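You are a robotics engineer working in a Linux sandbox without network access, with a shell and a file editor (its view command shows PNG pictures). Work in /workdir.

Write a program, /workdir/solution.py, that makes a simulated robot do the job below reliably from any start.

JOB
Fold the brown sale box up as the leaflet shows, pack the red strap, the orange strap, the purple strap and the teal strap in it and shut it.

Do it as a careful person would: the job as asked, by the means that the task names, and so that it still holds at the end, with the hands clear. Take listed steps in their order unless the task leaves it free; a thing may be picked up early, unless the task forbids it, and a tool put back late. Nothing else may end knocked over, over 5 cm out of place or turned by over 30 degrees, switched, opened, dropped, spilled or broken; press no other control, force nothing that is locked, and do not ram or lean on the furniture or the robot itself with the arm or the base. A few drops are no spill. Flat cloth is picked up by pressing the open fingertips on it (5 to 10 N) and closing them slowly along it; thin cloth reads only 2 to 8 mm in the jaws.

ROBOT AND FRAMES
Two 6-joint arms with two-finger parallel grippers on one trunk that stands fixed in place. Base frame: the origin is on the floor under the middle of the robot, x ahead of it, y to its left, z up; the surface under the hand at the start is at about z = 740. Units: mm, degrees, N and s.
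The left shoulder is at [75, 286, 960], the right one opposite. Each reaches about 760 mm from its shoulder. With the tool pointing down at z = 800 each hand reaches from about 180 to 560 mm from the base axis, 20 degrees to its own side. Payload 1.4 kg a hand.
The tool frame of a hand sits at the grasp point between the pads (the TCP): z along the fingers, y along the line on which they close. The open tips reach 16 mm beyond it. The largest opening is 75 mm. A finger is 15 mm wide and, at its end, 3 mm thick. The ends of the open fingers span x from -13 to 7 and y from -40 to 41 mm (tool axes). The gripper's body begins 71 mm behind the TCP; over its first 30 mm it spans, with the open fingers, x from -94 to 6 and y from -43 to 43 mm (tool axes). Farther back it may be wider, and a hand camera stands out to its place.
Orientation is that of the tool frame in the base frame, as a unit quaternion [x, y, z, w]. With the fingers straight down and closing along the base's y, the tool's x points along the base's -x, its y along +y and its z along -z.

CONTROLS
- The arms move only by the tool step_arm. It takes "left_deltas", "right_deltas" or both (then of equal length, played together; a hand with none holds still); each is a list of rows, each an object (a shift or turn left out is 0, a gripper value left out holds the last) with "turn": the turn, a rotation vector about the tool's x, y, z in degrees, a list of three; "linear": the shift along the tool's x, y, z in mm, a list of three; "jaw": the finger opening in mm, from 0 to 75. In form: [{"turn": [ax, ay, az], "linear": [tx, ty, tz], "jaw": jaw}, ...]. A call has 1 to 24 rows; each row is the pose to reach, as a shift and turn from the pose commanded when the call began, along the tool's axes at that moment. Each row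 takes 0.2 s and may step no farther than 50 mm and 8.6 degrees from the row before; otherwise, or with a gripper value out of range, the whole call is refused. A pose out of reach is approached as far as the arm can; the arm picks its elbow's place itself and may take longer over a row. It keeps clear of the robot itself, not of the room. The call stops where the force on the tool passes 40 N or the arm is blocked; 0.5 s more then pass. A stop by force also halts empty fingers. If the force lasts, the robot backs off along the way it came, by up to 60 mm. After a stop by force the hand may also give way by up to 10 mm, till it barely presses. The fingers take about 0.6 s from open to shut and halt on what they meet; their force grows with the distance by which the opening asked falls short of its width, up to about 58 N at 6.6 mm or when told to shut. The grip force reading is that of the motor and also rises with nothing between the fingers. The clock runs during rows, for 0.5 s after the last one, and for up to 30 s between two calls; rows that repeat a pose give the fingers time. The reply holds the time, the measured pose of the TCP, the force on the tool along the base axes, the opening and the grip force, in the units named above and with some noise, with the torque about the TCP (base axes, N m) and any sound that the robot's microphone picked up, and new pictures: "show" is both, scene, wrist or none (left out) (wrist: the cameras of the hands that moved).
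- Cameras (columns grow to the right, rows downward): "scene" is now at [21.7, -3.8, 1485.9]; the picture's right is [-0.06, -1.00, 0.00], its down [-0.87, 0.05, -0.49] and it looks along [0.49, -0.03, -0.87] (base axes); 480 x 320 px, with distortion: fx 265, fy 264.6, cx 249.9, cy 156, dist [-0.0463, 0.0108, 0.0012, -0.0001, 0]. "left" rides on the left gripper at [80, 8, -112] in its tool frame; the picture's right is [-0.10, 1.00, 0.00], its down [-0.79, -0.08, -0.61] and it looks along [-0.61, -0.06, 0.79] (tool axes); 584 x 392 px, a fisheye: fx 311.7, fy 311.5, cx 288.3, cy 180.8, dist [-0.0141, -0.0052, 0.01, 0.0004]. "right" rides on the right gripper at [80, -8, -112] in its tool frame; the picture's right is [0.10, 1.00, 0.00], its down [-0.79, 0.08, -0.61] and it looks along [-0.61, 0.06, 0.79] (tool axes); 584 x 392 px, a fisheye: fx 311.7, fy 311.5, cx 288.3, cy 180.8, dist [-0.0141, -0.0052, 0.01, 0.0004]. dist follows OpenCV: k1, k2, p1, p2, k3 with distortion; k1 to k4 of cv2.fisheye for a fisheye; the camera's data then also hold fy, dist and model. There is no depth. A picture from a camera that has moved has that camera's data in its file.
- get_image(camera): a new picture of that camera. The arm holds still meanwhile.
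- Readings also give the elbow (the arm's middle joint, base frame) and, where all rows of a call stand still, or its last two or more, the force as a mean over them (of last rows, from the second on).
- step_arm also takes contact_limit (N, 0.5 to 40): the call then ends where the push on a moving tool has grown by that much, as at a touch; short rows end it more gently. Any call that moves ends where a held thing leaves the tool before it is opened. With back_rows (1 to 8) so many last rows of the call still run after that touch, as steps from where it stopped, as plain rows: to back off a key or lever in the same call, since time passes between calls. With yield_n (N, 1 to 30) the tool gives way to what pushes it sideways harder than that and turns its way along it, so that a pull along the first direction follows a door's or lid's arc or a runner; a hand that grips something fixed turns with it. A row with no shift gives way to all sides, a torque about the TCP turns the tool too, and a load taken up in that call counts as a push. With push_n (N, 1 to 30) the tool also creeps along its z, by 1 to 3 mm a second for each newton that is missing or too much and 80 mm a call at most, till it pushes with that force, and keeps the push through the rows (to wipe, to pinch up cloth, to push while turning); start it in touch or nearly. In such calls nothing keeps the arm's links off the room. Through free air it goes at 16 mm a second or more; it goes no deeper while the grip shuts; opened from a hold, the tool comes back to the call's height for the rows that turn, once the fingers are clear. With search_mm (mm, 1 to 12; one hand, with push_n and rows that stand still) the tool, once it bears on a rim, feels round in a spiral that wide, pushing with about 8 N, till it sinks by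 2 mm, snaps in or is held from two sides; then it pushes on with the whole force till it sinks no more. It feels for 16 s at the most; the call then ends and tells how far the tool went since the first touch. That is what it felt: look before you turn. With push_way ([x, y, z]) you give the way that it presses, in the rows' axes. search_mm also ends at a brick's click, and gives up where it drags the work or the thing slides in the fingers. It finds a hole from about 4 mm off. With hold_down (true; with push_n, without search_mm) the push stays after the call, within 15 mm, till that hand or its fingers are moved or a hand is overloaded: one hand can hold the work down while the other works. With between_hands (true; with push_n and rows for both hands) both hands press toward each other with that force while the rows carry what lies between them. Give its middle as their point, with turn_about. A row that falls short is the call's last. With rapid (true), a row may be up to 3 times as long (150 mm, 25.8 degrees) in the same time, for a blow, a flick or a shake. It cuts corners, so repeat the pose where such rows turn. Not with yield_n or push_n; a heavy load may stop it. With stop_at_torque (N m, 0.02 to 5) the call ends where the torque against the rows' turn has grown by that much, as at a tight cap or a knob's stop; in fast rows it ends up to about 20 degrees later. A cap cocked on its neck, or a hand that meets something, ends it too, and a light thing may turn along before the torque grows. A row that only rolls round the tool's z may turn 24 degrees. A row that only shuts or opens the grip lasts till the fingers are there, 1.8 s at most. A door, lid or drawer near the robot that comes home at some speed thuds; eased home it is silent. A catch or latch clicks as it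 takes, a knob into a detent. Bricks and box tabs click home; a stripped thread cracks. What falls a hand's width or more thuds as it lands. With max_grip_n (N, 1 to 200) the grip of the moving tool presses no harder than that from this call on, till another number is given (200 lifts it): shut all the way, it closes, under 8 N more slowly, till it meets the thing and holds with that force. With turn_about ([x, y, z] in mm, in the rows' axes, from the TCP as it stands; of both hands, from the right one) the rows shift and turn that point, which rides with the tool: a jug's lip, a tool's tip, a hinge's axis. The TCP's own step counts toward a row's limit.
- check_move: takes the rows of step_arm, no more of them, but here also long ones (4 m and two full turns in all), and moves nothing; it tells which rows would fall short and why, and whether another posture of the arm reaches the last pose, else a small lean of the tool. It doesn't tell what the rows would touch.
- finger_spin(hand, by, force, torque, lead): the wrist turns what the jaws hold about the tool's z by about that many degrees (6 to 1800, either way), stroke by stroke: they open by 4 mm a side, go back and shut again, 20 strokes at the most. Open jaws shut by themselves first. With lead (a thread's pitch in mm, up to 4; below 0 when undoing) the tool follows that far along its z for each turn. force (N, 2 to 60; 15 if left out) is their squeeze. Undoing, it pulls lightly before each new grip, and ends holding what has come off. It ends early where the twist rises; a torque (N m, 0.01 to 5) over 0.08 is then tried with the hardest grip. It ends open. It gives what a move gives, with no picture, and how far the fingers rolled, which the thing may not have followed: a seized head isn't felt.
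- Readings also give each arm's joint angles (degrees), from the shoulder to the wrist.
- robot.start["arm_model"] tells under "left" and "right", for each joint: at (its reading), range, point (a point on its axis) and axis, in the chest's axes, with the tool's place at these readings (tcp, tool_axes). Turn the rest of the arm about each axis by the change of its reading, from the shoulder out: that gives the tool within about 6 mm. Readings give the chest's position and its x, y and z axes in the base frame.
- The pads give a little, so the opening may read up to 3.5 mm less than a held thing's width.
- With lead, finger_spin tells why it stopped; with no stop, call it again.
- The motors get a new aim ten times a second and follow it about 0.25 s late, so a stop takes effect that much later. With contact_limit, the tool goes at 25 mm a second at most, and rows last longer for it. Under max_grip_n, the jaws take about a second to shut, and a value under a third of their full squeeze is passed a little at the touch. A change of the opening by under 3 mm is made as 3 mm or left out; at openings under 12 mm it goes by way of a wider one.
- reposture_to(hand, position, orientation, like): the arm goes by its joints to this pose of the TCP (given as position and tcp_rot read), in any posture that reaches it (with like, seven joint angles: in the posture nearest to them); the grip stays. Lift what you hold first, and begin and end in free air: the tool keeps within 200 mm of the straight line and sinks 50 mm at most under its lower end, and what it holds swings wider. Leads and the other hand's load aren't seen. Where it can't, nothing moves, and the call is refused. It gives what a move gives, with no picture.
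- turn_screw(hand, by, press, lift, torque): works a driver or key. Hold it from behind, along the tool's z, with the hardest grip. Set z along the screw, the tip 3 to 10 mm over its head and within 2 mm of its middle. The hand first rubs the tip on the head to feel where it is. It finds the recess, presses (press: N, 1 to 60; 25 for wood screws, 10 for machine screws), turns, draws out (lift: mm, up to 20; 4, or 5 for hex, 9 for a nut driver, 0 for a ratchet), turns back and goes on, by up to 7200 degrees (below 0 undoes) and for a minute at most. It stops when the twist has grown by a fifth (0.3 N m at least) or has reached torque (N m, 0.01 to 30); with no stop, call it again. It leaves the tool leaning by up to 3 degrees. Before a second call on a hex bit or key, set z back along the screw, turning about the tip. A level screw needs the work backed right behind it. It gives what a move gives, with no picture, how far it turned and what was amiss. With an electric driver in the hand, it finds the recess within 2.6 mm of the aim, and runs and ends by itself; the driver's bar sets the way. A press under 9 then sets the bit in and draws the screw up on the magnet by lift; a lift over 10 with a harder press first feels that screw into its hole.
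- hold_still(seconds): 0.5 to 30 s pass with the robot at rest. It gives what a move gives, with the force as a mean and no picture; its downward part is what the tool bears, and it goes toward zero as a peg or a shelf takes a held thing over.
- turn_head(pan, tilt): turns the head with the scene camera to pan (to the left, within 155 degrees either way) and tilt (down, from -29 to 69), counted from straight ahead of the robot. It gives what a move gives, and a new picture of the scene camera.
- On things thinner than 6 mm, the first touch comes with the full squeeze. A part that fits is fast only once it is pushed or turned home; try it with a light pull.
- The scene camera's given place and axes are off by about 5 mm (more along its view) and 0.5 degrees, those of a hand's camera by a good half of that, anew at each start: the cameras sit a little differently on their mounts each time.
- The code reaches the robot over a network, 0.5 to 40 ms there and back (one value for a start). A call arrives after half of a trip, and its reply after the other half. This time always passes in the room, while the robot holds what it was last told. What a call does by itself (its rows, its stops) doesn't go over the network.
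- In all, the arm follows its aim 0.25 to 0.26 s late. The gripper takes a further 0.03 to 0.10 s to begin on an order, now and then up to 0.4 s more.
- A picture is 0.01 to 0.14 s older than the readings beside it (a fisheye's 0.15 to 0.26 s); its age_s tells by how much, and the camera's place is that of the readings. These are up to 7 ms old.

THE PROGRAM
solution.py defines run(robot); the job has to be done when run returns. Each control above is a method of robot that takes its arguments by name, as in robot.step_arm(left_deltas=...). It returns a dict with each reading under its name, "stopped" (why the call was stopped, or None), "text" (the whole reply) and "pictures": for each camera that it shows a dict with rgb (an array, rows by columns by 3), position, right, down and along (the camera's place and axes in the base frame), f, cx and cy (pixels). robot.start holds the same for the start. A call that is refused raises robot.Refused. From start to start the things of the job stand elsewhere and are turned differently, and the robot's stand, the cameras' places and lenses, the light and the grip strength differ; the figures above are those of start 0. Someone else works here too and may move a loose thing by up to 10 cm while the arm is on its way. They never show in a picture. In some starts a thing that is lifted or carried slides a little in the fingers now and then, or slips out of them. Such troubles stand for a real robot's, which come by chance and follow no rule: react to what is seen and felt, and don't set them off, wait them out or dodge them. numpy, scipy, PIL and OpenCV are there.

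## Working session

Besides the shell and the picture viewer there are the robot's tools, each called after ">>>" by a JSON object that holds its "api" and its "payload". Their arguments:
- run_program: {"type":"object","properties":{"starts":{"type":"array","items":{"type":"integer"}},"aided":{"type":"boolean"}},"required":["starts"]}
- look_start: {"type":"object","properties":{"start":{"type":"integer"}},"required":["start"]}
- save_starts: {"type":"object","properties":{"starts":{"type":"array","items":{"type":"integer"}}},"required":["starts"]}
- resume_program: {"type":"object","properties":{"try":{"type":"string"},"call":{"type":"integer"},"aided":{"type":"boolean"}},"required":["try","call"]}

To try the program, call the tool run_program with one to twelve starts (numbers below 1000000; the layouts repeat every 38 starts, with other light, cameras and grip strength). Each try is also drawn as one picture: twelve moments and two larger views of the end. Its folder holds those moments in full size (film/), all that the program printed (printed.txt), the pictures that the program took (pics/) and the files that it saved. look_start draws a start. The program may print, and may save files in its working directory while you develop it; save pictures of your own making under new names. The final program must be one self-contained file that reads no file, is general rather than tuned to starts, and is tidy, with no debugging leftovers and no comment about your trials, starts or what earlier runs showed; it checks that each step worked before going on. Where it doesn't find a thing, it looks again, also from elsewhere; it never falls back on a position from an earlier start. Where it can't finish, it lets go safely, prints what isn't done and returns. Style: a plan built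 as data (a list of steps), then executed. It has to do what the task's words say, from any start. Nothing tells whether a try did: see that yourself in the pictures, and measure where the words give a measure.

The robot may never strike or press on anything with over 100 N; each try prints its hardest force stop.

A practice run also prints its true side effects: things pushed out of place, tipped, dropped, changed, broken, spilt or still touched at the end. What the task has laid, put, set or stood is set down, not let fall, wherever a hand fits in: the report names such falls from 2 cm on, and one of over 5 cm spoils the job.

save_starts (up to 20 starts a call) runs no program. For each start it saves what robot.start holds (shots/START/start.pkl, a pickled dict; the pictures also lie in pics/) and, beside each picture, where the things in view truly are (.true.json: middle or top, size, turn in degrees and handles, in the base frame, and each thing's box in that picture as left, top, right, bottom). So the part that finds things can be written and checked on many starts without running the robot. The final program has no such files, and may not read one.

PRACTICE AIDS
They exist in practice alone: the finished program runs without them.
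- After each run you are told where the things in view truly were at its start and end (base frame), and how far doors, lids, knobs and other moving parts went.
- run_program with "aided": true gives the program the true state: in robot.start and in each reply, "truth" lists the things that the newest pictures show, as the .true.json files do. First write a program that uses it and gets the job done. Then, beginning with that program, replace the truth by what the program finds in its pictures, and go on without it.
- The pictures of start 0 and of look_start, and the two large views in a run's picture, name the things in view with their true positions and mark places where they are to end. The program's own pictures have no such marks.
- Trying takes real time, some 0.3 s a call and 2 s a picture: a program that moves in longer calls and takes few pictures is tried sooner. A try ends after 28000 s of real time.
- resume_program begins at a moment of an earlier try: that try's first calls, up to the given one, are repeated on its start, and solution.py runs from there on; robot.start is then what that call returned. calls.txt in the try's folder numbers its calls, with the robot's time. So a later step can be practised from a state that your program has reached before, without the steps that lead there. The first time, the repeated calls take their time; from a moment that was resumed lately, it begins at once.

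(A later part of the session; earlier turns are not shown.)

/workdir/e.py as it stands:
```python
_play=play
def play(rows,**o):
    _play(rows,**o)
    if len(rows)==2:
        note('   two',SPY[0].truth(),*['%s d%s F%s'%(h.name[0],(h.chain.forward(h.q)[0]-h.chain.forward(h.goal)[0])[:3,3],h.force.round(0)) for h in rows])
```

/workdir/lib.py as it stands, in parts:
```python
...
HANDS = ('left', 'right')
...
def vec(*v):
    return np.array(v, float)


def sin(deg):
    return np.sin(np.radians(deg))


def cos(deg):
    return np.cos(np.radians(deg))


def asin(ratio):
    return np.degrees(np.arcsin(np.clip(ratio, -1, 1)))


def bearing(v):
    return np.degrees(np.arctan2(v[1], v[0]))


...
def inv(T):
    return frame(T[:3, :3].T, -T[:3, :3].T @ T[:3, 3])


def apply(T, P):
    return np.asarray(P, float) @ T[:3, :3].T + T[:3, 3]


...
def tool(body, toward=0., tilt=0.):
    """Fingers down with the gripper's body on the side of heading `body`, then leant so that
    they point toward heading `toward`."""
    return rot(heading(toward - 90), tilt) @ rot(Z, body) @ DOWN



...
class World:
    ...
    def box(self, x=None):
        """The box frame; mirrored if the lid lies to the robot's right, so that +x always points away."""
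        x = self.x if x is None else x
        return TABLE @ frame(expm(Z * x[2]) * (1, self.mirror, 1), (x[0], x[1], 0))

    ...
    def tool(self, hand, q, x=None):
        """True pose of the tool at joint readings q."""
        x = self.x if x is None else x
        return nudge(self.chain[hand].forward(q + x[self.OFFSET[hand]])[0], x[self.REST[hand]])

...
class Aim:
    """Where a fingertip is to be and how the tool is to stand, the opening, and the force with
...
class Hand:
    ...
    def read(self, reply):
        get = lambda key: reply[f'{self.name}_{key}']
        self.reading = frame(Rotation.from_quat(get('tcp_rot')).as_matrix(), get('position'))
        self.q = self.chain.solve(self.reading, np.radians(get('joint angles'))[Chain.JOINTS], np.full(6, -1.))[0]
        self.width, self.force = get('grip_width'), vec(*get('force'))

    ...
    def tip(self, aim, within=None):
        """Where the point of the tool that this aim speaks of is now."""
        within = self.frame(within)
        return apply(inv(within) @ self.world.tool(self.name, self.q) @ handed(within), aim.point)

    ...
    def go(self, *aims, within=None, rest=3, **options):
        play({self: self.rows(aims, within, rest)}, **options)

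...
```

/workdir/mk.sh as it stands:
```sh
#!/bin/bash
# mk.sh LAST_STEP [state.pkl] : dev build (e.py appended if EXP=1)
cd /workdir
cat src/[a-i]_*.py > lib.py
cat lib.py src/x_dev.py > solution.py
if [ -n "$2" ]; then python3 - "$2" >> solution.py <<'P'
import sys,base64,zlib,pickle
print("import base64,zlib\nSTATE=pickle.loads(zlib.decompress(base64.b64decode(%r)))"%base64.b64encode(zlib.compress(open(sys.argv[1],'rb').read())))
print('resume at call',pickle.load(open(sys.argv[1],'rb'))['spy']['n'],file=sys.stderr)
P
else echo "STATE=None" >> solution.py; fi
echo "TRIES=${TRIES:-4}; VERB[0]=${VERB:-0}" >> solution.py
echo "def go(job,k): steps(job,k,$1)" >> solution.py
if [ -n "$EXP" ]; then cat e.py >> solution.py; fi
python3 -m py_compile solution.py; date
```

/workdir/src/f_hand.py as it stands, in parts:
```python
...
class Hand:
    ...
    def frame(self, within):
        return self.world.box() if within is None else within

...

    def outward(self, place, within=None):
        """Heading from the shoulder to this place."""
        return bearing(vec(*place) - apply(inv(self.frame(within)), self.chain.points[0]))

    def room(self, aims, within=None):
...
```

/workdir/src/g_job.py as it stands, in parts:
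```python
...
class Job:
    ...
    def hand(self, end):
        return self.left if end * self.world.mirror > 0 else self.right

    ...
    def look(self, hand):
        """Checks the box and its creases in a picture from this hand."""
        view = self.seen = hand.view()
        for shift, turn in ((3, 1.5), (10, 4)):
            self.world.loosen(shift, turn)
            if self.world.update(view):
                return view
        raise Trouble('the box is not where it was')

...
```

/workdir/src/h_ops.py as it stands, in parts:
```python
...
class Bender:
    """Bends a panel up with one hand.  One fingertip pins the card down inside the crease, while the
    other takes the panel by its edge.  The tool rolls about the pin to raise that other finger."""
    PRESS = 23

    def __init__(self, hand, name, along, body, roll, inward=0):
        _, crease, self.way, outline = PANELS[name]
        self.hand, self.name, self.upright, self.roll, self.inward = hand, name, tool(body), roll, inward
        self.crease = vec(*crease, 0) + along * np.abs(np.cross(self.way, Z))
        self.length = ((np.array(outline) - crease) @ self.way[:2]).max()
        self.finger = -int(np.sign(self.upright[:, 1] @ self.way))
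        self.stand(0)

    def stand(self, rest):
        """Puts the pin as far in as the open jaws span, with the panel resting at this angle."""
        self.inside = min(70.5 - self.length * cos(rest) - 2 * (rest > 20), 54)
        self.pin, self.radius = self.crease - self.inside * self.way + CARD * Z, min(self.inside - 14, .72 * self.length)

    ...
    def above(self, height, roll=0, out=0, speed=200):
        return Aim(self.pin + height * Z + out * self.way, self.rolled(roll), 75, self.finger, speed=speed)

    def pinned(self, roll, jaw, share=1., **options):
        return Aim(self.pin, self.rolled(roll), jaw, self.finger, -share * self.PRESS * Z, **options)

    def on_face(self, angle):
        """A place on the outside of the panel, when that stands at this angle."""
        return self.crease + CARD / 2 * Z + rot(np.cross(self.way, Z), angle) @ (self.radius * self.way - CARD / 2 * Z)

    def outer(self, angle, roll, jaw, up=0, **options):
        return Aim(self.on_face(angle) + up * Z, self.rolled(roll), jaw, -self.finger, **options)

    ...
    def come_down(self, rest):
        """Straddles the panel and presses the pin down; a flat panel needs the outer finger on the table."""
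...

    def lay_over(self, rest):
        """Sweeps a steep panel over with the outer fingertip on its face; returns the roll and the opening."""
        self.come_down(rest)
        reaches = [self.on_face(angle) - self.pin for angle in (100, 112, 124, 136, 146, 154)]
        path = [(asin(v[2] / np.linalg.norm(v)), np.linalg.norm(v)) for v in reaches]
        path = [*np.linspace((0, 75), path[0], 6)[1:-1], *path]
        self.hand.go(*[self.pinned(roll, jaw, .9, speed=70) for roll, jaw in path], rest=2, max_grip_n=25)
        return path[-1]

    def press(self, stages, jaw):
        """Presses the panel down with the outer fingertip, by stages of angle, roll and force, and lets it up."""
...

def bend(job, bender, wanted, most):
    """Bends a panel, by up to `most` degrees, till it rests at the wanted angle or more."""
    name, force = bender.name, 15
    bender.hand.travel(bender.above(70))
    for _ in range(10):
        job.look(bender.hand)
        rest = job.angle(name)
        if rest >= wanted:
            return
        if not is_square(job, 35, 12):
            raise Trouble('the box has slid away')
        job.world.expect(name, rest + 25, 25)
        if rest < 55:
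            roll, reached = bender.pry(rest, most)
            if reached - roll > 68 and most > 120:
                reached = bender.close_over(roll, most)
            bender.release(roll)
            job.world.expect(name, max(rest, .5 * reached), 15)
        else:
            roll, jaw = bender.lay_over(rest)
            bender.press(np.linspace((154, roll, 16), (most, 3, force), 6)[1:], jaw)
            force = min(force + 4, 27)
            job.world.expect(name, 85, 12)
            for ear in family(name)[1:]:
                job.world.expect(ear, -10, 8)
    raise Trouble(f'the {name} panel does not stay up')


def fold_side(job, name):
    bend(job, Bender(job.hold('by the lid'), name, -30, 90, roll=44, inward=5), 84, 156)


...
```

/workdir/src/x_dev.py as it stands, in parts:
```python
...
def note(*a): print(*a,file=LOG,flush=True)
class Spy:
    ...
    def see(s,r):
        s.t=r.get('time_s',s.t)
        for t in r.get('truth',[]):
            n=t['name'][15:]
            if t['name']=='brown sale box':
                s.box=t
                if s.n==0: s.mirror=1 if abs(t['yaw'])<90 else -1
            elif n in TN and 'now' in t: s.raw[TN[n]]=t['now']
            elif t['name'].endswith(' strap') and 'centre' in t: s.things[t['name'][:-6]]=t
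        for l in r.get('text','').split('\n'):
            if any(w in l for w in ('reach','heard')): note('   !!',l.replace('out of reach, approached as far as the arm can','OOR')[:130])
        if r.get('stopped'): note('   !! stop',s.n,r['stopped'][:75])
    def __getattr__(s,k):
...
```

```bash
cd /workdir && python3 - <<'P'
s=open('src/h_ops.py').read()
s=s.replace("roll, inward=0):","roll, held=False):").replace("self.roll, self.inward = hand, name, tool(body), roll, inward","self.roll, self.held = hand, name, tool(body), roll, held")
a=s.index("    def lay_over("); b=s.index("def bend(")
s=s[:a]+'''    def lay_over(self, rest, most, force):
        """Sweeps a steep panel over with the outer fingertip on its face, and presses it down with that tip."""
        self.come_down(rest)
        reaches = [self.on_face(angle) - self.pin for angle in (100, 112, 124, 136, 146, 154)]
        path = [(asin(v[2] / np.linalg.norm(v)), np.linalg.norm(v)) for v in reaches]
        path = [*np.linspace((0, 75), path[0], 6)[1:-1], *path]
        self.hand.go(*[self.pinned(roll, jaw, .9, speed=70) for roll, jaw in path], rest=2, max_grip_n=25)
        roll, jaw = path[-1]
        self.hand.go(*[self.outer(angle, roll, jaw, push=-push * Z)
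                       for angle, roll, push in np.linspace((154, roll, 16), (most, 3, force), 6)[1:]], rest=8, max_grip_n=60)
        self.let_up(jaw)

    def push_over(self, rest, most, force):
        """Does the same without the pin, where the other hand holds the box."""
        self.radius, jaw = .76 * self.length, 45
        beside = self.outer(rest, 0, jaw).tip + (14 * cos(rest) + 9) * self.way
        push = lambda angle, force: -6.5 * min(1, 1.4 * sin(angle)) * self.way - force * Z
        self.hand.go(*[Aim(beside + up * Z, self.upright, jaw, -self.finger, speed=120) for up in (35, 0)],
                     *[self.outer(angle, 0, jaw, push=push(angle, max(0, -5 * cos(angle))), speed=70)
                       for angle in np.linspace(rest + 5, 145, 7)], rest=1, max_grip_n=60)
        self.hand.go(*[self.outer(most, 0, jaw, push=push(145, share * force)) for share in (.4, .7, 1)], rest=8)
        self.let_up(jaw)

    def let_up(self, jaw):
        self.hand.go(self.outer(142, 3, jaw, speed=60), self.outer(120, 3, (jaw + 75) / 2, speed=100),
                     *[self.outer(angle, 3, 75, up, speed=100) for angle, up in ((95, 0), (65, 0), (65, 40))],
                     self.above(70), rest=2)


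'''+s[b:]
s=s.replace("""            roll, jaw = bender.lay_over(rest)
            bender.press(np.linspace((154, roll, 16), (most, 3, force), 6)[1:], jaw)
""","""            (bender.push_over if bender.held else bender.lay_over)(rest, most, force)
""")
s=s.replace("roll=44, inward=5), 84, 156)","roll=44, held=True), 84, 154)")
s=s.replace("name, force = bender.name, 15","name, force = bender.name, 16")
open('src/h_ops.py','w').write(s)
j=open('src/g_job.py').read()
j=j.replace("for shift, turn in ((3, 1.5), (10, 4)):","for shift, turn in ((2, 1), (10, 4)):")
open('src/g_job.py','w').write(j)
d=open('src/x_dev.py').read()
d=d.replace("if r.get('stopped'): note('   !! stop',s.n,r['stopped'][:75])","if r.get('stopped'): note('   !! stop',s.n,r['stopped'][:75],*['%s %s F%s'%(h[0],r[h+'_position'],r[h+'_force']) for h in HANDS if h in r['stopped'] and 'held' not in r['stopped']])")
open('src/x_dev.py','w').write(d)
P
TRIES=2 ./mk.sh 12 runs/084_start1/s04.pkl
```

```text
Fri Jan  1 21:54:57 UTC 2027resume at call 122
```

>>> {"api": "resume_program", "payload": {"try": "084_start1", "call": 122, "aided": true}}

```text
start 1: the program ran to its end; ended at 422 s after 88 calls; force stops 1, the hardest at 40 N; side effects: sale box lid is still touched; picture: runs/089_start1/film.png
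truly, at the start (base frame, mm): brown sale box middle [390.0, -96.0, 741.0], turned 1.0 degrees; red strap middle [642.0, 340.0, 750.0], turned 92.0 degrees; brown sale box inside top [390.0, -94.0, 743.0], turned 1.0 degrees; orange strap middle [520.0, 357.0, 750.0], turned -107.0 degrees; purple strap middle [430.0, -369.0, 750.0], turned 40.0 degrees; teal strap middle [517.0, -411.0, 750.0], turned 61.0 degrees; brown sale box left lid wing middle [289.0, 122.0, 741.0], turned to 0.0 degrees (shut 90.0, open 0.0); brown sale box lid middle [385.0, 121.0, 741.0], turned to 0.0 degrees (shut 90.0, open 0.0); brown sale box left back ear middle [282.0, 12.0, 741.0], turned to 0.0 degrees (shut 90.0, open 0.0); brown sale box back wall middle [387.0, 15.0, 741.0], turned to -0.0 degrees (shut 90.0, open 0.0); brown sale box left front ear middle [287.0, -211.0, 741.0], turned to -0.0 degrees (shut 90.0, open 0.0); brown sale box front wall middle [393.0, -207.0, 741.0], turned to -0.0 degrees (shut 90.0, open 0.0); brown sale box wall top middle [394.0, -235.0, 741.0], turned to -0.0 degrees (shut 90.0, open 0.0); brown sale box inner wall middle [395.0, -263.0, 741.0], turned to 0.0 degrees (shut 90.0, open 0.0); brown sale box lid flap middle [382.0, 222.0, 741.0], turned to 0.0 degrees (shut 90.0, open 0.0); brown sale box left side middle [284.0, -99.0, 741.0], turned to -0.0 degrees (shut 90.0, open 0.0)
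truly, at the end (base frame, mm): brown sale box middle [390.0, -99.0, 742.0], turned 1.0 degrees; brown sale box inside top [390.0, -97.0, 743.0], turned 1.0 degrees; teal strap middle [517.0, -411.0, 750.0], turned 61.0 degrees; brown sale box back wall middle [388.0, 12.0, 741.0], turned to -0.0 degrees (shut 90.0, open 0.0); brown sale box lid middle [385.0, 118.0, 741.0], turned to 0.0 degrees (shut 90.0, open 0.0); brown sale box left side middle [299.0, -101.0, 764.0], turned to 66.9 degrees (shut 90.0, open 0.0); brown sale box right back ear middle [474.0, 14.0, 766.0], turned to -4.3 degrees (shut 90.0, open 0.0); brown sale box left back ear middle [297.0, 10.0, 764.0], turned to -0.3 degrees (shut 90.0, open 0.0); brown sale box left front ear middle [302.0, -213.0, 764.0], turned to -0.3 degrees (shut 90.0, open 0.0); brown sale box left lid wing middle [289.0, 119.0, 742.0], turned to 0.1 degrees (shut 90.0, open 0.0); brown sale box right lid wing middle [481.0, 124.0, 742.0], turned to 0.1 degrees (shut 90.0, open 0.0); brown sale box front wall middle [393.0, -210.0, 742.0], turned to 0.0 degrees (shut 90.0, open 0.0); brown sale box wall top middle [393.0, -238.0, 742.0], turned to 0.0 degrees (shut 90.0, open 0.0); brown sale box lid flap middle [383.0, 220.0, 742.0], turned to 0.0 degrees (shut 90.0, open 0.0); brown sale box right side middle [475.0, -97.0, 766.0], turned to 83.6 degrees (shut 90.0, open 0.0); brown sale box inner wall middle [394.0, -265.0, 742.0], turned to 0.1 degrees (shut 90.0, open 0.0)
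truly, parts that move: brown sale box left lid wing turns from 90 (shut) to 0 (open) degrees: 0 at the start, 0 to 0.1 on the way, 0.1 at the end; brown sale box lid turns from 90 (shut) to 0 (open) degrees: 0 at the start, 0 to 0 on the way, 0 at the end; brown sale box left back ear turns from 90 (shut) to 0 (open) degrees: 0 at the start, -6.5 to 0 on the way, -0.3 at the end; brown sale box back wall turns from 90 (shut) to 0 (open) degrees: -0 at the start, -0 to -0 on the way, -0 at the end; brown sale box left front ear turns from 90 (shut) to 0 (open) degrees: -0 at the start, -6.6 to -0 on the way, -0.3 at the end; brown sale box front wall turns from 90 (shut) to 0 (open) degrees: -0 at the start, -0 to 0.1 on the way, 0 at the end; brown sale box wall top turns from 90 (shut) to 0 (open) degrees: -0 at the start, -0 to 0.1 on the way, 0 at the end; brown sale box inner wall turns from 90 (shut) to 0 (open) degrees: 0 at the start, 0 to 0.1 on the way, 0.1 at the end
Trouble in "fold the near side up": stopped in row 18 (right hand): the force on the tool passed its limit at 40 N (the readings are from after the stop); the commanded pose is now the measured one
Trouble in "fold the near side up": the side- panel does not stay up
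FAILED 4 fold the near side up
```

```bash
cd /workdir && cat $(ls -d runs/* | tail -1)/log.txt
```

```text
== 4 fold the near side up | call 122 t233 
  v0 r 0.99/0.99 box [398.  -97.3   1. ] err [10.  -0.3 -0. ] FE+ ?(-4) | off: BE+ -10(-4)
    127 r d[-6.1 -3.3 -1.9] F[ 0.  0. 25.] w75 g0 
    128 r d[-3.1 -2.6 -1. ] F[-3.  0. 24.] w70 g12 
    129 r d[-0.3  0.9 -0.4] F[-5. -2. 24.] w59 g6 S- 54
    130 r d[0.3 1.2 1.5] F[ 1.  0. -1.] w75 g0 S- 24
  v1 r 1.00/0.99 box [398.7 -95.1   0.9] err [10.7  1.9 -0.1] FE+ ?(-4) S- 20(24) | off: BE+ -10(-4)
    139 r d[-3.  -1.2 -1.5] F[-2.  2. 27.] w75 g0 
    140 r d[-0.7  0.8 -0.9] F[-4. -2. 26.] w71 g10 
   !! stop 141 stopped in row 18 (right hand): the force on the tool passed its limit at 4 r [308.7, -130.5, 785.2] F[1.8, 1.0, -0.2]
Trouble in "fold the near side up": stopped in row 18 (right hand): the force on the tool passed its limit at 40 N (the readings are from after the stop); the commanded pose is now the measured one
  v2 s 0.99/1.00 box [399.2 -97.9   0.9] err [10.2  0.1 -0.1] FE+ -6(-4) S- 36(36) | off: BE+ -10(-4)
  v3 l 0.93 box [397.5 -99.6   1. ] err [ 8.5 -1.6 -0. ]   
    153 l d[-1.8  2.9 -0.5] F[-1.  1. 18.] w75 g0 
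  v4 r 0.99 box [399.3 -98.5   1. ] err [10.3 -0.5  0. ]   
    162 r d[-4.4 -1.4 -2.5] F[-1.  1. 27.] w75 g0 
    163 r d[-3.3  0.4 -1.5] F[-1.  1. 23.] w62 g3 S- 47
    164 r d[-1.9  1.2 -1. ] F[-5. -1. 24.] w36 g0 S- 108
    165 r d[1.2 2.8 0.2] F[ 1. -0. -2.] w75 g0 S- 55
  v5 r 1.00/0.96 box [399.7 -98.3   0.8] err [10.7 -0.3 -0.2] S- 53(55)  
    174 r d[-6.6 -2.8 -1.9] F[-1.  0. 26.] w75 g0 
    175 r d[-4.9 -1.7 -1.3] F[-1. -0. 25.] w60 g1 S- 63
    176 r d[-3.2 -0.8 -1.2] F[-3. -2. 23.] w28 g0 S- 131
    177 r d[-7.2 -1.4 -1.1] F[-4. -0. 22.] w22 g4 BE- -6 FE- -7 S- 138
    178 r d[2.  0.6 0. ] F[ 0.  0. -2.] w75 g0 BE- -0 FE- -0 S- 75
  v6 r 1.00/0.96 box [399.4 -97.8   0.7] err [10.4  0.2 -0.3] S- 74(75)  
    180 r d[39.  11.9 -2.6] F[-1. -0.  1.] w45 g0 
    181 r d[ 35.6  13.9 -16.2] F[1. 2. 8.] w45 g0 
    182 r d[-0.1  0.6 -1.5] F[2. 2. 0.] w75 g0 S- 64
  v7 r 1.00/0.99 box [400.4 -98.7   0.7] err [11.4 -0.7 -0.3] S- 62(64) FE- ?(-0) BE- ?(-0)  
    184 r d[37.1 11.  -3.2] F[-3. -2.  0.] w45 g0 S- 75
    185 r d[ 35.8  12.8 -16.5] F[ 2.  2. 13.] w45 g0 
    186 r d[ 0.2  0.2 -1.4] F[ 4.  2. -1.] w75 g0 S- 66
  v8 r 1.00/0.97 box [400.2 -99.3   0.8] err [11.2 -1.3 -0.2] S- 64(66) FE- ?(-0) BE- ?(-0)  
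    188 r d[37.6 11.1 -2.1] F[-5. -3.  1.] w45 g0 S- 75
    189 r d[ 37.1  15.  -16.5] F[ 1.  2. 14.] w45 g0 
    190 r d[-0.1  0.7 -0.2] F[3. 1. 0.] w75 g0 S- 64
  v9 r 1.00/0.97 box [401.2 -99.6   0.8] err [12.2 -0.6 -0.2] S- 62(64) FE- ?(-0) BE- ?(-0)  
    192 r d[37.8 10.2 -2.9] F[-3. -2.  0.] w45 g0 S- 75
    193 r d[ 35.6  14.1 -16.8] F[-2. -0. 20.] w45 g0 
    194 r d[ 0.6  0.4 -1.7] F[ 3.  2. -0.] w75 g0 S- 65
  v10 r 1.00/1.00 box [401.2 -99.5   0.9] err [11.2 -0.5 -0.1] S- 63(65) FE- ?(-0) BE- ?(-0)  
    196 r d[38.5 10.8 -3.2] F[-5. -4.  2.] w45 g0 S- 75
    197 r d[ 36.6  14.1 -16.6] F[-0.  2. 18.] w45 g0 
    198 r d[-0.7  1.6 -2. ] F[ 2.  2. -0.] w75 g0 S- 66
  v11 r 1.00/0.96 box [401.8 -99.4   0.9] err [11.8 -0.4 -0.1] S- 63(66) FE- ?(-0) BE- ?(-0)  
    200 r d[38.8 11.5 -3.1] F[-1. -0. -0.] w45 g0 S- 75
    201 r d[ 38.1  15.  -16.7] F[-1.  1. 19.] w45 g0 
    202 r d[ 0.7  1.3 -1.1] F[ 3.  1. -1.] w75 g0 S- 66
  v12 r 1.00/0.97 box [402.  -99.6   1. ] err [12.  -0.6 -0. ] S- 63(66) FE- ?(-0) BE- ?(-0)  
    204 r d[38.6 11.  -2.2] F[-2. -1.  0.] w45 g0 S- 75
    205 r d[ 36.4  12.4 -16.6] F[-0.  2. 18.] w45 g0 
    206 r d[-0.3 -0.  -0.2] F[ 2.  1. -0.] w75 g0 S- 66
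  v13 r 1.00/0.97 box [402.5 -99.9   1. ] err [12.5 -0.9 -0. ] S- 64(66) FE- ?(-0) BE- ?(-0)  
    208 r d[38.2 11.4 -2.5] F[-1. -0. -0.] w45 g0 S- 75
    209 r d[ 38.   14.7 -16.3] F[-1.  0. 18.] w45 g0 
    210 r d[0.3 0.2 0.1] F[ 3.  2. -2.] w75 g0 S- 67
Trouble in "fold the near side up": the side- panel does not stay up
FAILED 4 fold the near side up
```

```bash
cd /workdir && python3 - <<'P'
s=open('src/h_ops.py').read()
a=s.index("    def push_over("); b=s.index("def bend(")
s=s[:a]+'''    def push_over(self, rest, most, force):
        """Does the same with shut fingers and no pin, where the other hand holds the box."""
        self.radius = .76 * self.length
        shut = lambda angle, out=0, up=0, **options: Aim(
            self.on_face(angle) + (2.6 * sin(angle) + out) * self.way + up * Z, self.upright, 0, **options)
        self.hand.go(shut(rest, 20, 40), rest=2)
        self.hand.go(shut(rest, 20, speed=100), rest=1, max_grip_n=30)
        self.hand.go(*[shut(angle, push=-inward * self.way, speed=70) for angle, inward in np.linspace((rest, 0), (138, 2), 7)],
                     shut(most - 4, push=-4 * self.way - 3 * Z), rest=2)
        self.hand.go(*[shut(most, push=-4.5 * self.way - share * force * Z) for share in (.4, .6, .8, 1)], rest=8)
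        self.hand.go(*[shut(angle, speed=100) for angle in (most - 8, 125, 105, 85)], shut(65, 8), shut(65, 8, 40),
                     self.above(70), rest=2)


'''+s[b:]
s=s.replace("""        self.let_up(jaw)

    def push_over""","""        self.hand.go(self.outer(142, 3, jaw, speed=60), self.outer(120, 3, (jaw + 75) / 2, speed=100),
                     *[self.outer(angle, 3, 75, up, speed=100) for angle, up in ((95, 0), (65, 0), (65, 40))],
                     self.above(70), rest=2)

    def push_over""")
s=s.replace("    PRESS = 23\n","")
s=s.replace("-share * self.PRESS * Z","-share * self.press * Z")
s=s.replace("""        self.stand(0)

""","""        self.stand(0)
        self.press = np.interp(np.linalg.norm(hand.from_shoulder(self.pin)[:2]), (320, 440), (19, 23))

""")
s=s.replace("held=True), 84, 154)","held=True), 84, 152)")
open('src/h_ops.py','w').write(s)
f=open('src/f_hand.py').read()
f=f.replace('''    def outward(self, place, within=None):
        """Heading from the shoulder to this place."""
        return bearing(vec(*place) - apply(inv(self.frame(within)), self.chain.points[0]))
''','''    def from_shoulder(self, place, within=None):
        return vec(*place) - apply(inv(self.frame(within)), self.chain.points[0])

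    def outward(self, place, within=None):
        return bearing(self.from_shoulder(place, within))
''')
open('src/f_hand.py','w').write(f)
P
TRIES=2 ./mk.sh 12 runs/084_start1/s04.pkl
```

```text
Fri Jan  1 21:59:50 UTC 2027resume at call 122
```

>>> {"api": "resume_program", "payload": {"try": "084_start1", "call": 122, "aided": true}}

```text
start 1: the program ran to its end; ended at 721 s after 218 calls; force stops 0; side effects: sale box is still touched; sale box inner is still touched; picture: runs/090_start1/film.png
truly, at the start (base frame, mm): brown sale box middle [390.0, -96.0, 741.0], turned 1.0 degrees; red strap middle [642.0, 340.0, 750.0], turned 92.0 degrees; brown sale box inside top [390.0, -94.0, 743.0], turned 1.0 degrees; orange strap middle [520.0, 357.0, 750.0], turned -107.0 degrees; purple strap middle [430.0, -369.0, 750.0], turned 40.0 degrees; teal strap middle [517.0, -411.0, 750.0], turned 61.0 degrees; brown sale box left lid wing middle [289.0, 122.0, 741.0], turned to 0.0 degrees (shut 90.0, open 0.0); brown sale box lid middle [385.0, 121.0, 741.0], turned to 0.0 degrees (shut 90.0, open 0.0); brown sale box left back ear middle [282.0, 12.0, 741.0], turned to 0.0 degrees (shut 90.0, open 0.0); brown sale box back wall middle [387.0, 15.0, 741.0], turned to -0.0 degrees (shut 90.0, open 0.0); brown sale box left front ear middle [287.0, -211.0, 741.0], turned to -0.0 degrees (shut 90.0, open 0.0); brown sale box front wall middle [393.0, -207.0, 741.0], turned to -0.0 degrees (shut 90.0, open 0.0); brown sale box wall top middle [394.0, -235.0, 741.0], turned to -0.0 degrees (shut 90.0, open 0.0); brown sale box inner wall middle [395.0, -263.0, 741.0], turned to 0.0 degrees (shut 90.0, open 0.0); brown sale box lid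 flap middle [382.0, 222.0, 741.0], turned to 0.0 degrees (shut 90.0, open 0.0); brown sale box left side middle [284.0, -99.0, 741.0], turned to -0.0 degrees (shut 90.0, open 0.0)
truly, at the end (base frame, mm): brown sale box middle [392.0, -100.0, 741.0], turned 1.0 degrees; brown sale box inside top [392.0, -98.0, 743.0], turned 1.0 degrees; purple strap middle [525.0, -319.0, 750.0], turned 48.0 degrees; teal strap middle [517.0, -411.0, 750.0], turned 61.0 degrees; brown sale box inner wall middle [393.0, -203.0, 808.0], turned to 9.4 degrees (shut 90.0, open 0.0); brown sale box wall top middle [394.0, -216.0, 783.0], turned to 57.2 degrees (shut 90.0, open 0.0); brown sale box left back ear middle [336.0, -19.0, 767.0], turned to 93.3 degrees (shut 90.0, open 0.0); brown sale box right back ear middle [448.0, -17.0, 769.0], turned to 91.6 degrees (shut 90.0, open 0.0); brown sale box back wall middle [391.0, 11.0, 741.0], turned to 0.0 degrees (shut 90.0, open 0.0); brown sale box front wall middle [393.0, -202.0, 761.0], turned to 51.7 degrees (shut 90.0, open 0.0); brown sale box left front ear middle [339.0, -182.0, 768.0], turned to 94.1 degrees (shut 90.0, open 0.0); brown sale box left side middle [309.0, -101.0, 766.0], turned to 86.9 degrees (shut 90.0, open 0.0); brown sale box right front ear middle [448.0, -181.0, 769.0], turned to 91.9 degrees (shut 90.0, open 0.0); brown sale box right side middle [476.0, -99.0, 766.0], turned to 84.2 degrees (shut 90.0, open 0.0); brown sale box lid middle [389.0, 117.0, 741.0], turned to -0.0 degrees (shut 90.0, open 0.0); brown sale box left lid wing middle [293.0, 119.0, 742.0], turned to 0.1 degrees (shut 90.0, open 0.0)
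truly, parts that move: brown sale box left lid wing turns from 90 (shut) to 0 (open) degrees: 0 at the start, 0 to 0.1 on the way, 0.1 at the end; brown sale box lid turns from 90 (shut) to 0 (open) degrees: 0 at the start, 0 to 0.7 on the way, -0 at the end; brown sale box left back ear turns from 90 (shut) to 0 (open) degrees: 0 at the start, -28 to 172 on the way, 93.3 at the end; brown sale box back wall turns from 90 (shut) to 0 (open) degrees: -0 at the start, -0.2 to 0.6 on the way, 0 at the end; brown sale box left front ear turns from 90 (shut) to 0 (open) degrees: -0 at the start, -27.9 to 170.2 on the way, 94.1 at the end; brown sale box front wall turns from 90 (shut) to 0 (open) degrees: -0 at the start, -0.1 to 91.5 on the way, 51.7 at the end; brown sale box wall top turns from 90 (shut) to 0 (open) degrees: -0 at the start, -0 to 97.4 on the way, 57.2 at the end; brown sale box inner wall turns from 90 (shut) to 0 (open) degrees: 0 at the start, -0.2 to 31.7 on the way, 9.4 at the end
Trouble in "roll the front wall over the ears and lock it": the tabs of the inner wall did not click home
Trouble in "roll the front wall over the ears and lock it": the tabs of the inner wall did not click home
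FAILED 12 roll the front wall over the ears and lock it
```

```bash
cd /workdir && cat $(ls -d runs/* | tail -1)/log.txt
```

```text
== 4 fold the near side up | call 122 t233 
  v0 r 0.99/0.99 box [398.1 -97.3   0.9] err [10.1 -0.3 -0.1] FE+ ?(-4) | off: BE+ -10(-4)
    127 r d[-4.2 -1.6 -1. ] F[ 1. -1. 23.] w75 g1 
    128 r d[-3.  -2.3 -0.6] F[-2.  0. 21.] w69 g12 
    129 r d[-1.6  0.1  0. ] F[-4. -1. 20.] w59 g5 S- 53
    130 r d[1.1 1.  1.6] F[ 2.  0. -3.] w75 g0 S- 23
  v1 r 1.00/1.00 box [399.1 -94.3   0.9] err [11.1  2.7 -0.1] FE+ ?(-4) S- 17(23) | off: BE+ -10(-4)
    139 r d[-2.3 -0.2 -1.4] F[-0.  0. 23.] w75 g0 
    140 r d[-0.8  0.6 -0.6] F[-2. -1. 21.] w71 g8 
    141 r d[-9.1  0.5 -0. ] F[-3. -1. 19.] w53 g5 S- 66
    142 r d[1.5 2.8 0.7] F[ 0. -1. -2.] w75 g0 S- 33
  v2 r 1.00/0.97 box [398.9 -94.    0.8] err [10.9  3.  -0.2] FE+ ?(-4) S- 30(33) | off: BE+ -10(-4)
    149 r d[-0.3  2.3 -0.8] F[-1.  1. 24.] w75 g0 
    150 r d[-1.   1.4 -0.4] F[-2.  1. 21.] w61 g4 S- 47
    151 r d[-0.7  2.   0. ] F[-4. -1. 20.] w43 g0 S- 98
    152 r d[3.6 3.  1.2] F[ 1.  1. -3.] w75 g0 S- 49
  v3 r 1.00/0.97 box [399.6 -92.4   0.8] err [11.6  4.6 -0.2] FE+ ?(-4) S- 47(49) | off: BE+ -10(-4)
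    160 r d[-3.1 -1.2 -0.6] F[-2.  0. 23.] w75 g0 
    161 r d[-3.9 -1.  -0.4] F[-1. -1. 21.] w62 g1 S- 56
    162 r d[-5.3 -0.2 -0.1] F[-5. -2. 20.] w23 g2 S- 132
    163 r d[-6.  -0.5  0.1] F[-4. -0. 19.] w20 g5 BE- -2 FE- -2 S- 135
    164 r d[1.8 2.4 1.6] F[ 2.  1. -2.] w74 g0 S- 72
  v4 r 1.00/0.96 box [399.8 -91.6   0.8] err [11.8  5.4 -0.2] FE+ ?(-4) S- 70(72) | off: BE+ -10(-4)
    168 r d[-6.1  0.7  3.3] F[-10.  -2.   7.] w0 g46 BE- -5 FE- -5 S- 139
    169 r d[-5.5  0.7  1. ] F[-6. -0. 20.] w0 g46 BE- -21 FE- -21 S- 146
    170 r d[-1.1  0.3 -2.7] F[-3. -2.  1.] w75 g0 BE- -7 FE- -7 S- 83
  v5 r 1.00/0.97 box [399.4 -90.4   0.5] err [11.4  6.6 -0.5] FE+ ?(-4) S- 82(83) FE- ?(-7) BE- -11(-7) | off: BE+ -10(-4)
    174 r d[-4.   0.5  2.8] F[-9. -2.  6.] w0 g37 BE- -11 FE- -10 S- 141
    175 r d[-3.9  0.8 -0.2] F[-5.  0. 22.] w0 g36 BE- -28 FE- -28 S- 149
    176 r d[ 0.9  1.1 -2.1] F[-2. -2. -0.] w74 g0 BE- -10 FE- -10 S- 86
  v6 r 1.00/0.97 box [400.3 -93.9   0.8] err [11.3  4.1 -0.2] FE+ ?(-4) S- 85(86) FE- ?(-10) BE- -13(-10) | off: BE+ -10(-4)
== 5 lift the edge of the inner wall | call 177 t351 
  v7 r 0.79/0.75 box [395.6 -99.8   0.8] err [ 6.6 -1.8 -0.2] FE+ -5(-4) FE- -8(-10) | off: BE+ -10(-4)
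    185 r d[-3.4 -4.  -1.7] F[-1.  3. 24.] w74 g0 
    186 r d[-3.1 -7.  -1.7] F[-1.  0. 24.] w66 g10 box+0-3+0° 
    187 r d[ 0.8 -1.   0.4] F[-2. -1. 20.] w55 g0 
  v8 r 0.87/0.83 box [ 396.2 -100.7    0.7] err [ 7.2 -1.7 -0.3] I 1(-0)  
    194 r d[-0.1 -2.5 -1.8] F[-2.  4. 24.] w74 g0 
    195 r d[-0.2 -4.8 -1.7] F[-1.  1. 24.] w68 g7 
    196 r d[ 0.5 -2.8  0.1] F[-3. -3. 20.] w57 g4 T 24 I 15
    197 r d[ 2.6 -0.5 -0.5] F[-0. -0. -2.] w75 g0 T 6 I 0
  v9 r 0.88/0.88 box [ 395.7 -102.3    0.8] err [ 5.7 -2.3 -0.2] I 8(0) | off: T 0(6)
    202 r d[-2.8 -1.7 -2.1] F[-2. -0. 22.] w75 g0 
    203 r d[-2.9 -1.2 -1.9] F[-0. -2. 22.] w69 g12 
    204 r d[ 0.9 -3.9 -0.1] F[-2. -4. 21.] w57 g2 T 29 I 16
    205 r d[ 2.8 -1.2 -0.4] F[-1.  0. -2.] w75 g0 T 9 I 1
  v10 r 0.90/0.84 box [ 396.4 -100.4    1. ] err [ 6.4 -0.4 -0. ] I 11(1) | off: T 0(9)
    211 r d[-0.1 -2.3 -1.4] F[-3. -1. 24.] w75 g0 
    212 r d[-0.  -3.7 -1.5] F[-0. -2. 21.] w67 g12 
    213 r d[ 0.7 -4.8  0.2] F[-4. -4. 21.] w54 g2 T 31 I 16
    214 r d[ 3.9 -2.  -0.2] F[ 0.  0. -2.] w75 g0 T 10 I 2
  v11 r 0.93/0.83 box [ 396.  -100.8    0.8] err [ 6.  -2.8 -0.2] I 15(2) | off: T 0(10)
== 6 turn the far back ear in | call 215 t440 
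  v12 r 0.94 box [ 397.3 -101.4    0.8] err [ 7.3 -3.4 -0.2]  | off: T 0(10) I 15(2)
    221 r d[-0.5 -1.3 -0.6] F[-1. -1. 17.] w75 g0 
  v13 l 0.82 box [ 398.9 -101.2    0.6] err [ 8.9 -3.2 -0.4]  | off: T 0(10) I 15(2)
    225 l d[ 4.2  9.8 -0.3] F[-3.  4.  1.] w66 g0 BE+ 85
    226 l d[-0.4  0.9 -2.3] F[ 5. -3. -2.] w66 g0 BE+ 42
    227 l d[-0.1  5.2 -2.9] F[-0.  0.  1.] w13 g12 BE+ 172
    228 l d[-0.2  0.6 -3.1] F[-0.  0. -2.] w54 g0 BE+ 92
  v14 l 0.96/0.96 box [ 399.8 -100.5    0.6] err [ 9.8 -2.5 -0.4] S+ 82(83) BE+ 87(92) | off: T 0(10) I 15(2)
== 7 turn the near back ear in | call 229 t472 
  v15 l 0.88 box [ 399.4 -100.2    0.7] err [ 9.4 -2.2 -0.3]  | off: T 0(10) I 15(2)
    233 l d[-4.   5.  -1.7] F[-4.  3.  1.] w65 g0 BE- 89 S+ 82 BE+ 110
    234 l d[-0.9  1.2  0.1] F[ 5. -3. -2.] w65 g0 BE- 44 BE+ 92
    235 l d[-3.1 11.8 -4.5] F[-1.  3.  3.] w17 g23 BE- 172 S- 94
    236 l d[ 1.7  0.2 -0.7] F[-0. -1. -2.] w58 g0 BE- 93 S- 85
  v16 l 0.93/0.88 box [401.8 -99.8   1. ] err [10.8 -0.8 -0. ] S- 83(85) BE- 91(93) | off: T 0(10) I 15(2)
== 8 turn the far front ear in | call 237 t492 
  v17 l 0.93 box [400.8 -99.6   0.6] err [ 9.8 -0.6 -0.4]  | off: T 0(10) I 15(2)
    245 l d[ 1.4  3.6 -0.3] F[-0. -2. 18.] w75 g0 
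  v18 r 0.85 box [ 399.1 -100.3    0.4] err [ 8.1 -1.3 -0.6]  | off: T 0(10) I 15(2)
    249 r d[ 0.6 -2.3 -0.1] F[-1. -1.  0.] w66 g0 T 9 FE+ 96 S+ 87
    250 r d[-0.2 -1.9 -0.9] F[-5.  0.  1.] w66 g0 FE+ 47
    251 r d[-0.7 -1.2  0. ] F[-3. -2.  1.] w14 g1 FE+ 164 S+ 89
    252 r d[-0.4 -2.1 -2.8] F[-0.  0. -1.] w52 g0 FE+ 95 S+ 83
  v19 r 0.87/0.84 box [ 399.3 -100.9    0.4] err [ 8.3 -1.9 -0.6] S+ 83(83) FE+ 96(95) | off: T 0(9) I 15(2)
== 9 turn the near front ear in | call 253 t534 
  v20 r 0.81 box [ 399.4 -100.     0.5] err [ 8.4 -1.  -0.5]  | off: T 0(9) I 15(2)
    257 r d[-1.5 -3.4 -1.5] F[-3. -1.  1.] w64 g0 FE- 92 S- 88 FE+ 100
    258 r d[-0.7 -0.9 -1.3] F[ 3.  1. -3.] w64 g0 FE- 45 S- 84 FE+ 95
    259 r d[-2.9 -1.2 -3.3] F[ 2.  1. -1.] w12 g0 FE- 170 S- 91
    260 r d[0.6 1.2 0.2] F[ 2.  1. -2.] w51 g0 FE- 94 S- 86
  v21 r 0.89/0.80 box [ 396.1 -101.7    1.8] err [ 5.1 -2.7  0.8] S- 90(86) FE- 95(94) | off: T 0(9) I 15(2)
== 10 set the near side upright | call 261 t554 
    264 r d[-4.   1.6 -1.6] F[-4. -2.  0.] w0 g0 S- 88
  v22 r 0.84/0.80 box [ 396.9 -100.1    0.5] err [ 5.9 -1.1 -0.5] S- 90(87) | off: T 0(9) I 15(2)
== 11 set the far side upright | call 266 t567 
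    268 r d[ 7.2  0.7 -2.2] F[ 6.  1. -1.] w0 g0 S+ 92 tilt1
    269 r d[ 0.3 -0.1 -0.9] F[ 2.  2. -0.] w0 g0 S+ 84
  v23 r 0.92/0.76 box [401.9 -99.3   0.9] err [10.9 -0.3 -0.1] S+ 86(84) | off: T 0(9) I 15(2)
== 12 roll the front wall over the ears and lock it | call 270 t574 
  v24 l 0.98 box [400.4 -99.9   0.4] err [ 9.4 -0.9 -0.6]  | off: T 0(9) I 14(2)
    276 l d[-3.1  8.3 -6. ] F[-0.  1. 22.] w75 g0 
  v25 r 0.85 box [ 397.4 -102.3    0.5] err [ 6.4 -3.3 -0.5]  | off: T 0(9) I 14(2)
    280 r d[-0.2 -5.8 -1.6] F[ 1. -2.  0.] w0 g14 F 81 T 22 I 8
    281 r d[  0.2 -15.5   1.4] F[-3. -6.  6.] w40 g0 FE- 115 F 92 T 57 I 11 S- 86 FE+ 103
    282 r d[  0.1 -19.4  16.2] F[-2. -6. 13.] w37 g0 T 68
    283 r d[  0.  -18.1  30.8] F[-2. -4. 19.] w37 g0 FE- 112 T 70 I 12
    284 r d[  0.3 -10.7  34.5] F[ 2. -1. 22.] w26 g0 FE- 107 T 90 I 9 S- 92 S+ 91
    285 r d[ 1.3  7.1 36.5] F[ 1.  1. 16.] w0 g46 FE- 98 F 88 T 87 I 3 S- 88 FE+ 98 S+ 88
    286 r d[ 1.1  5.3 36.2] F[-4. -2. 16.] w0 g46 FE- 100 F 91 T 86 FE+ 100
    288 r d[-2.   4.1 38.7] F[-1. -2. 33.] w0 g46 T 87
    292 r d[-2.1  4.1 38.7] F[-1. -1. 30.] w0 g45 
    293 r d[ 1.9  8.2 36.5] F[ 0.  1. 16.] w0 g46 FE- 96
    296 r d[-2.3  4.  38.4] F[-1. -0. 31.] w0 g46 T 89
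    298 r d[ 1.2  5.3 36.2] F[-2. -1. 17.] w0 g46 T 87
    300 r d[-1.4  4.1 38.2] F[-2. -1. 32.] w0 g46 T 89
    301 r d[ 1.2  5.5 41.3] F[-2. -2. 16.] w30 g0 FE- 89 F 75 T 95 I 10 S- 90 FE+ 93 S+ 90
    302 r d[-0.9  1.9  2.5] F[ 0. -0. -0.] w0 g45 F 64 T 62 I 5 S- 87 S+ 84
Trouble in "roll the front wall over the ears and lock it": the tabs of the inner wall did not click home
  v26 s 1.00/0.95 box [ 401.3 -100.6    0.4] err [ 9.3 -1.6 -0.6] F 48(52) T 64(52) I 55(4) | off: FE- 94(89)
  v27 l 0.99 box [ 400.  -100.9    0.2] err [ 8.  -1.9 -0.8]  | off: T 64(52) I 55(4) FE- 94(89)
    314 l d[-3.3  5.4 -4.2] F[-2.  3. 23.] w75 g0 
  v28 r 0.70 box [398.6 -99.2   0.1] err [ 6.6 -0.2 -0.9]  | off: T 64(52) I 55(4) FE- 95(89)
    318 r d[-1.4 -1.8 -3. ] F[-1. -2. -1.] w0 g17 F 71 T 59
    319 r d[ 0.4 -3.9  5.7] F[-5. -3.  8.] w41 g0 F 63 T 95 FE+ 91
    320 r d[  0.3 -10.3  15.2] F[-3. -4. 13.] w38 g0 FE- 93 T 97 I 12 S- 90 FE+ 95 S+ 89
    321 r d[ 0.5 -7.2 27.7] F[-2. -2. 16.] w35 g0 FE- 102 F 65 T 83 I 30 FE+ 99
    322 r d[ 0.7 -0.8 35. ] F[ 0.  1. 21.] w28 g5 I 32
    323 r d[ 1.8  9.8 35.5] F[-2.  1. 16.] w0 g46 T 87 I 25
    326 r d[-0.9  6.  37.9] F[-2. -2. 32.] w0 g46 F 66 I 27 FE+ 100
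    330 r d[-2.8  5.9 37.2] F[ 1. -1. 30.] w0 g46 
    334 r d[-1.3  6.8 37.3] F[-2. -0. 32.] w0 g46 T 85
    338 r d[-2.2  6.4 37. ] F[-1. -1. 31.] w0 g46 
    339 r d[ 2.1 20.1 42.3] F[-2.  2. 17.] w30 g0 FE- 99 FE+ 98
    340 r d[ -0.9 -10.1   7.2] F[ 1. -1.  2.] w4 g25 FE- 94 F 52 T 57 I 9 S- 87 FE+ 92 S+ 84
Trouble in "roll the front wall over the ears and lock it": the tabs of the inner wall did not click home
FAILED 12 roll the front wall over the ears and lock it
```

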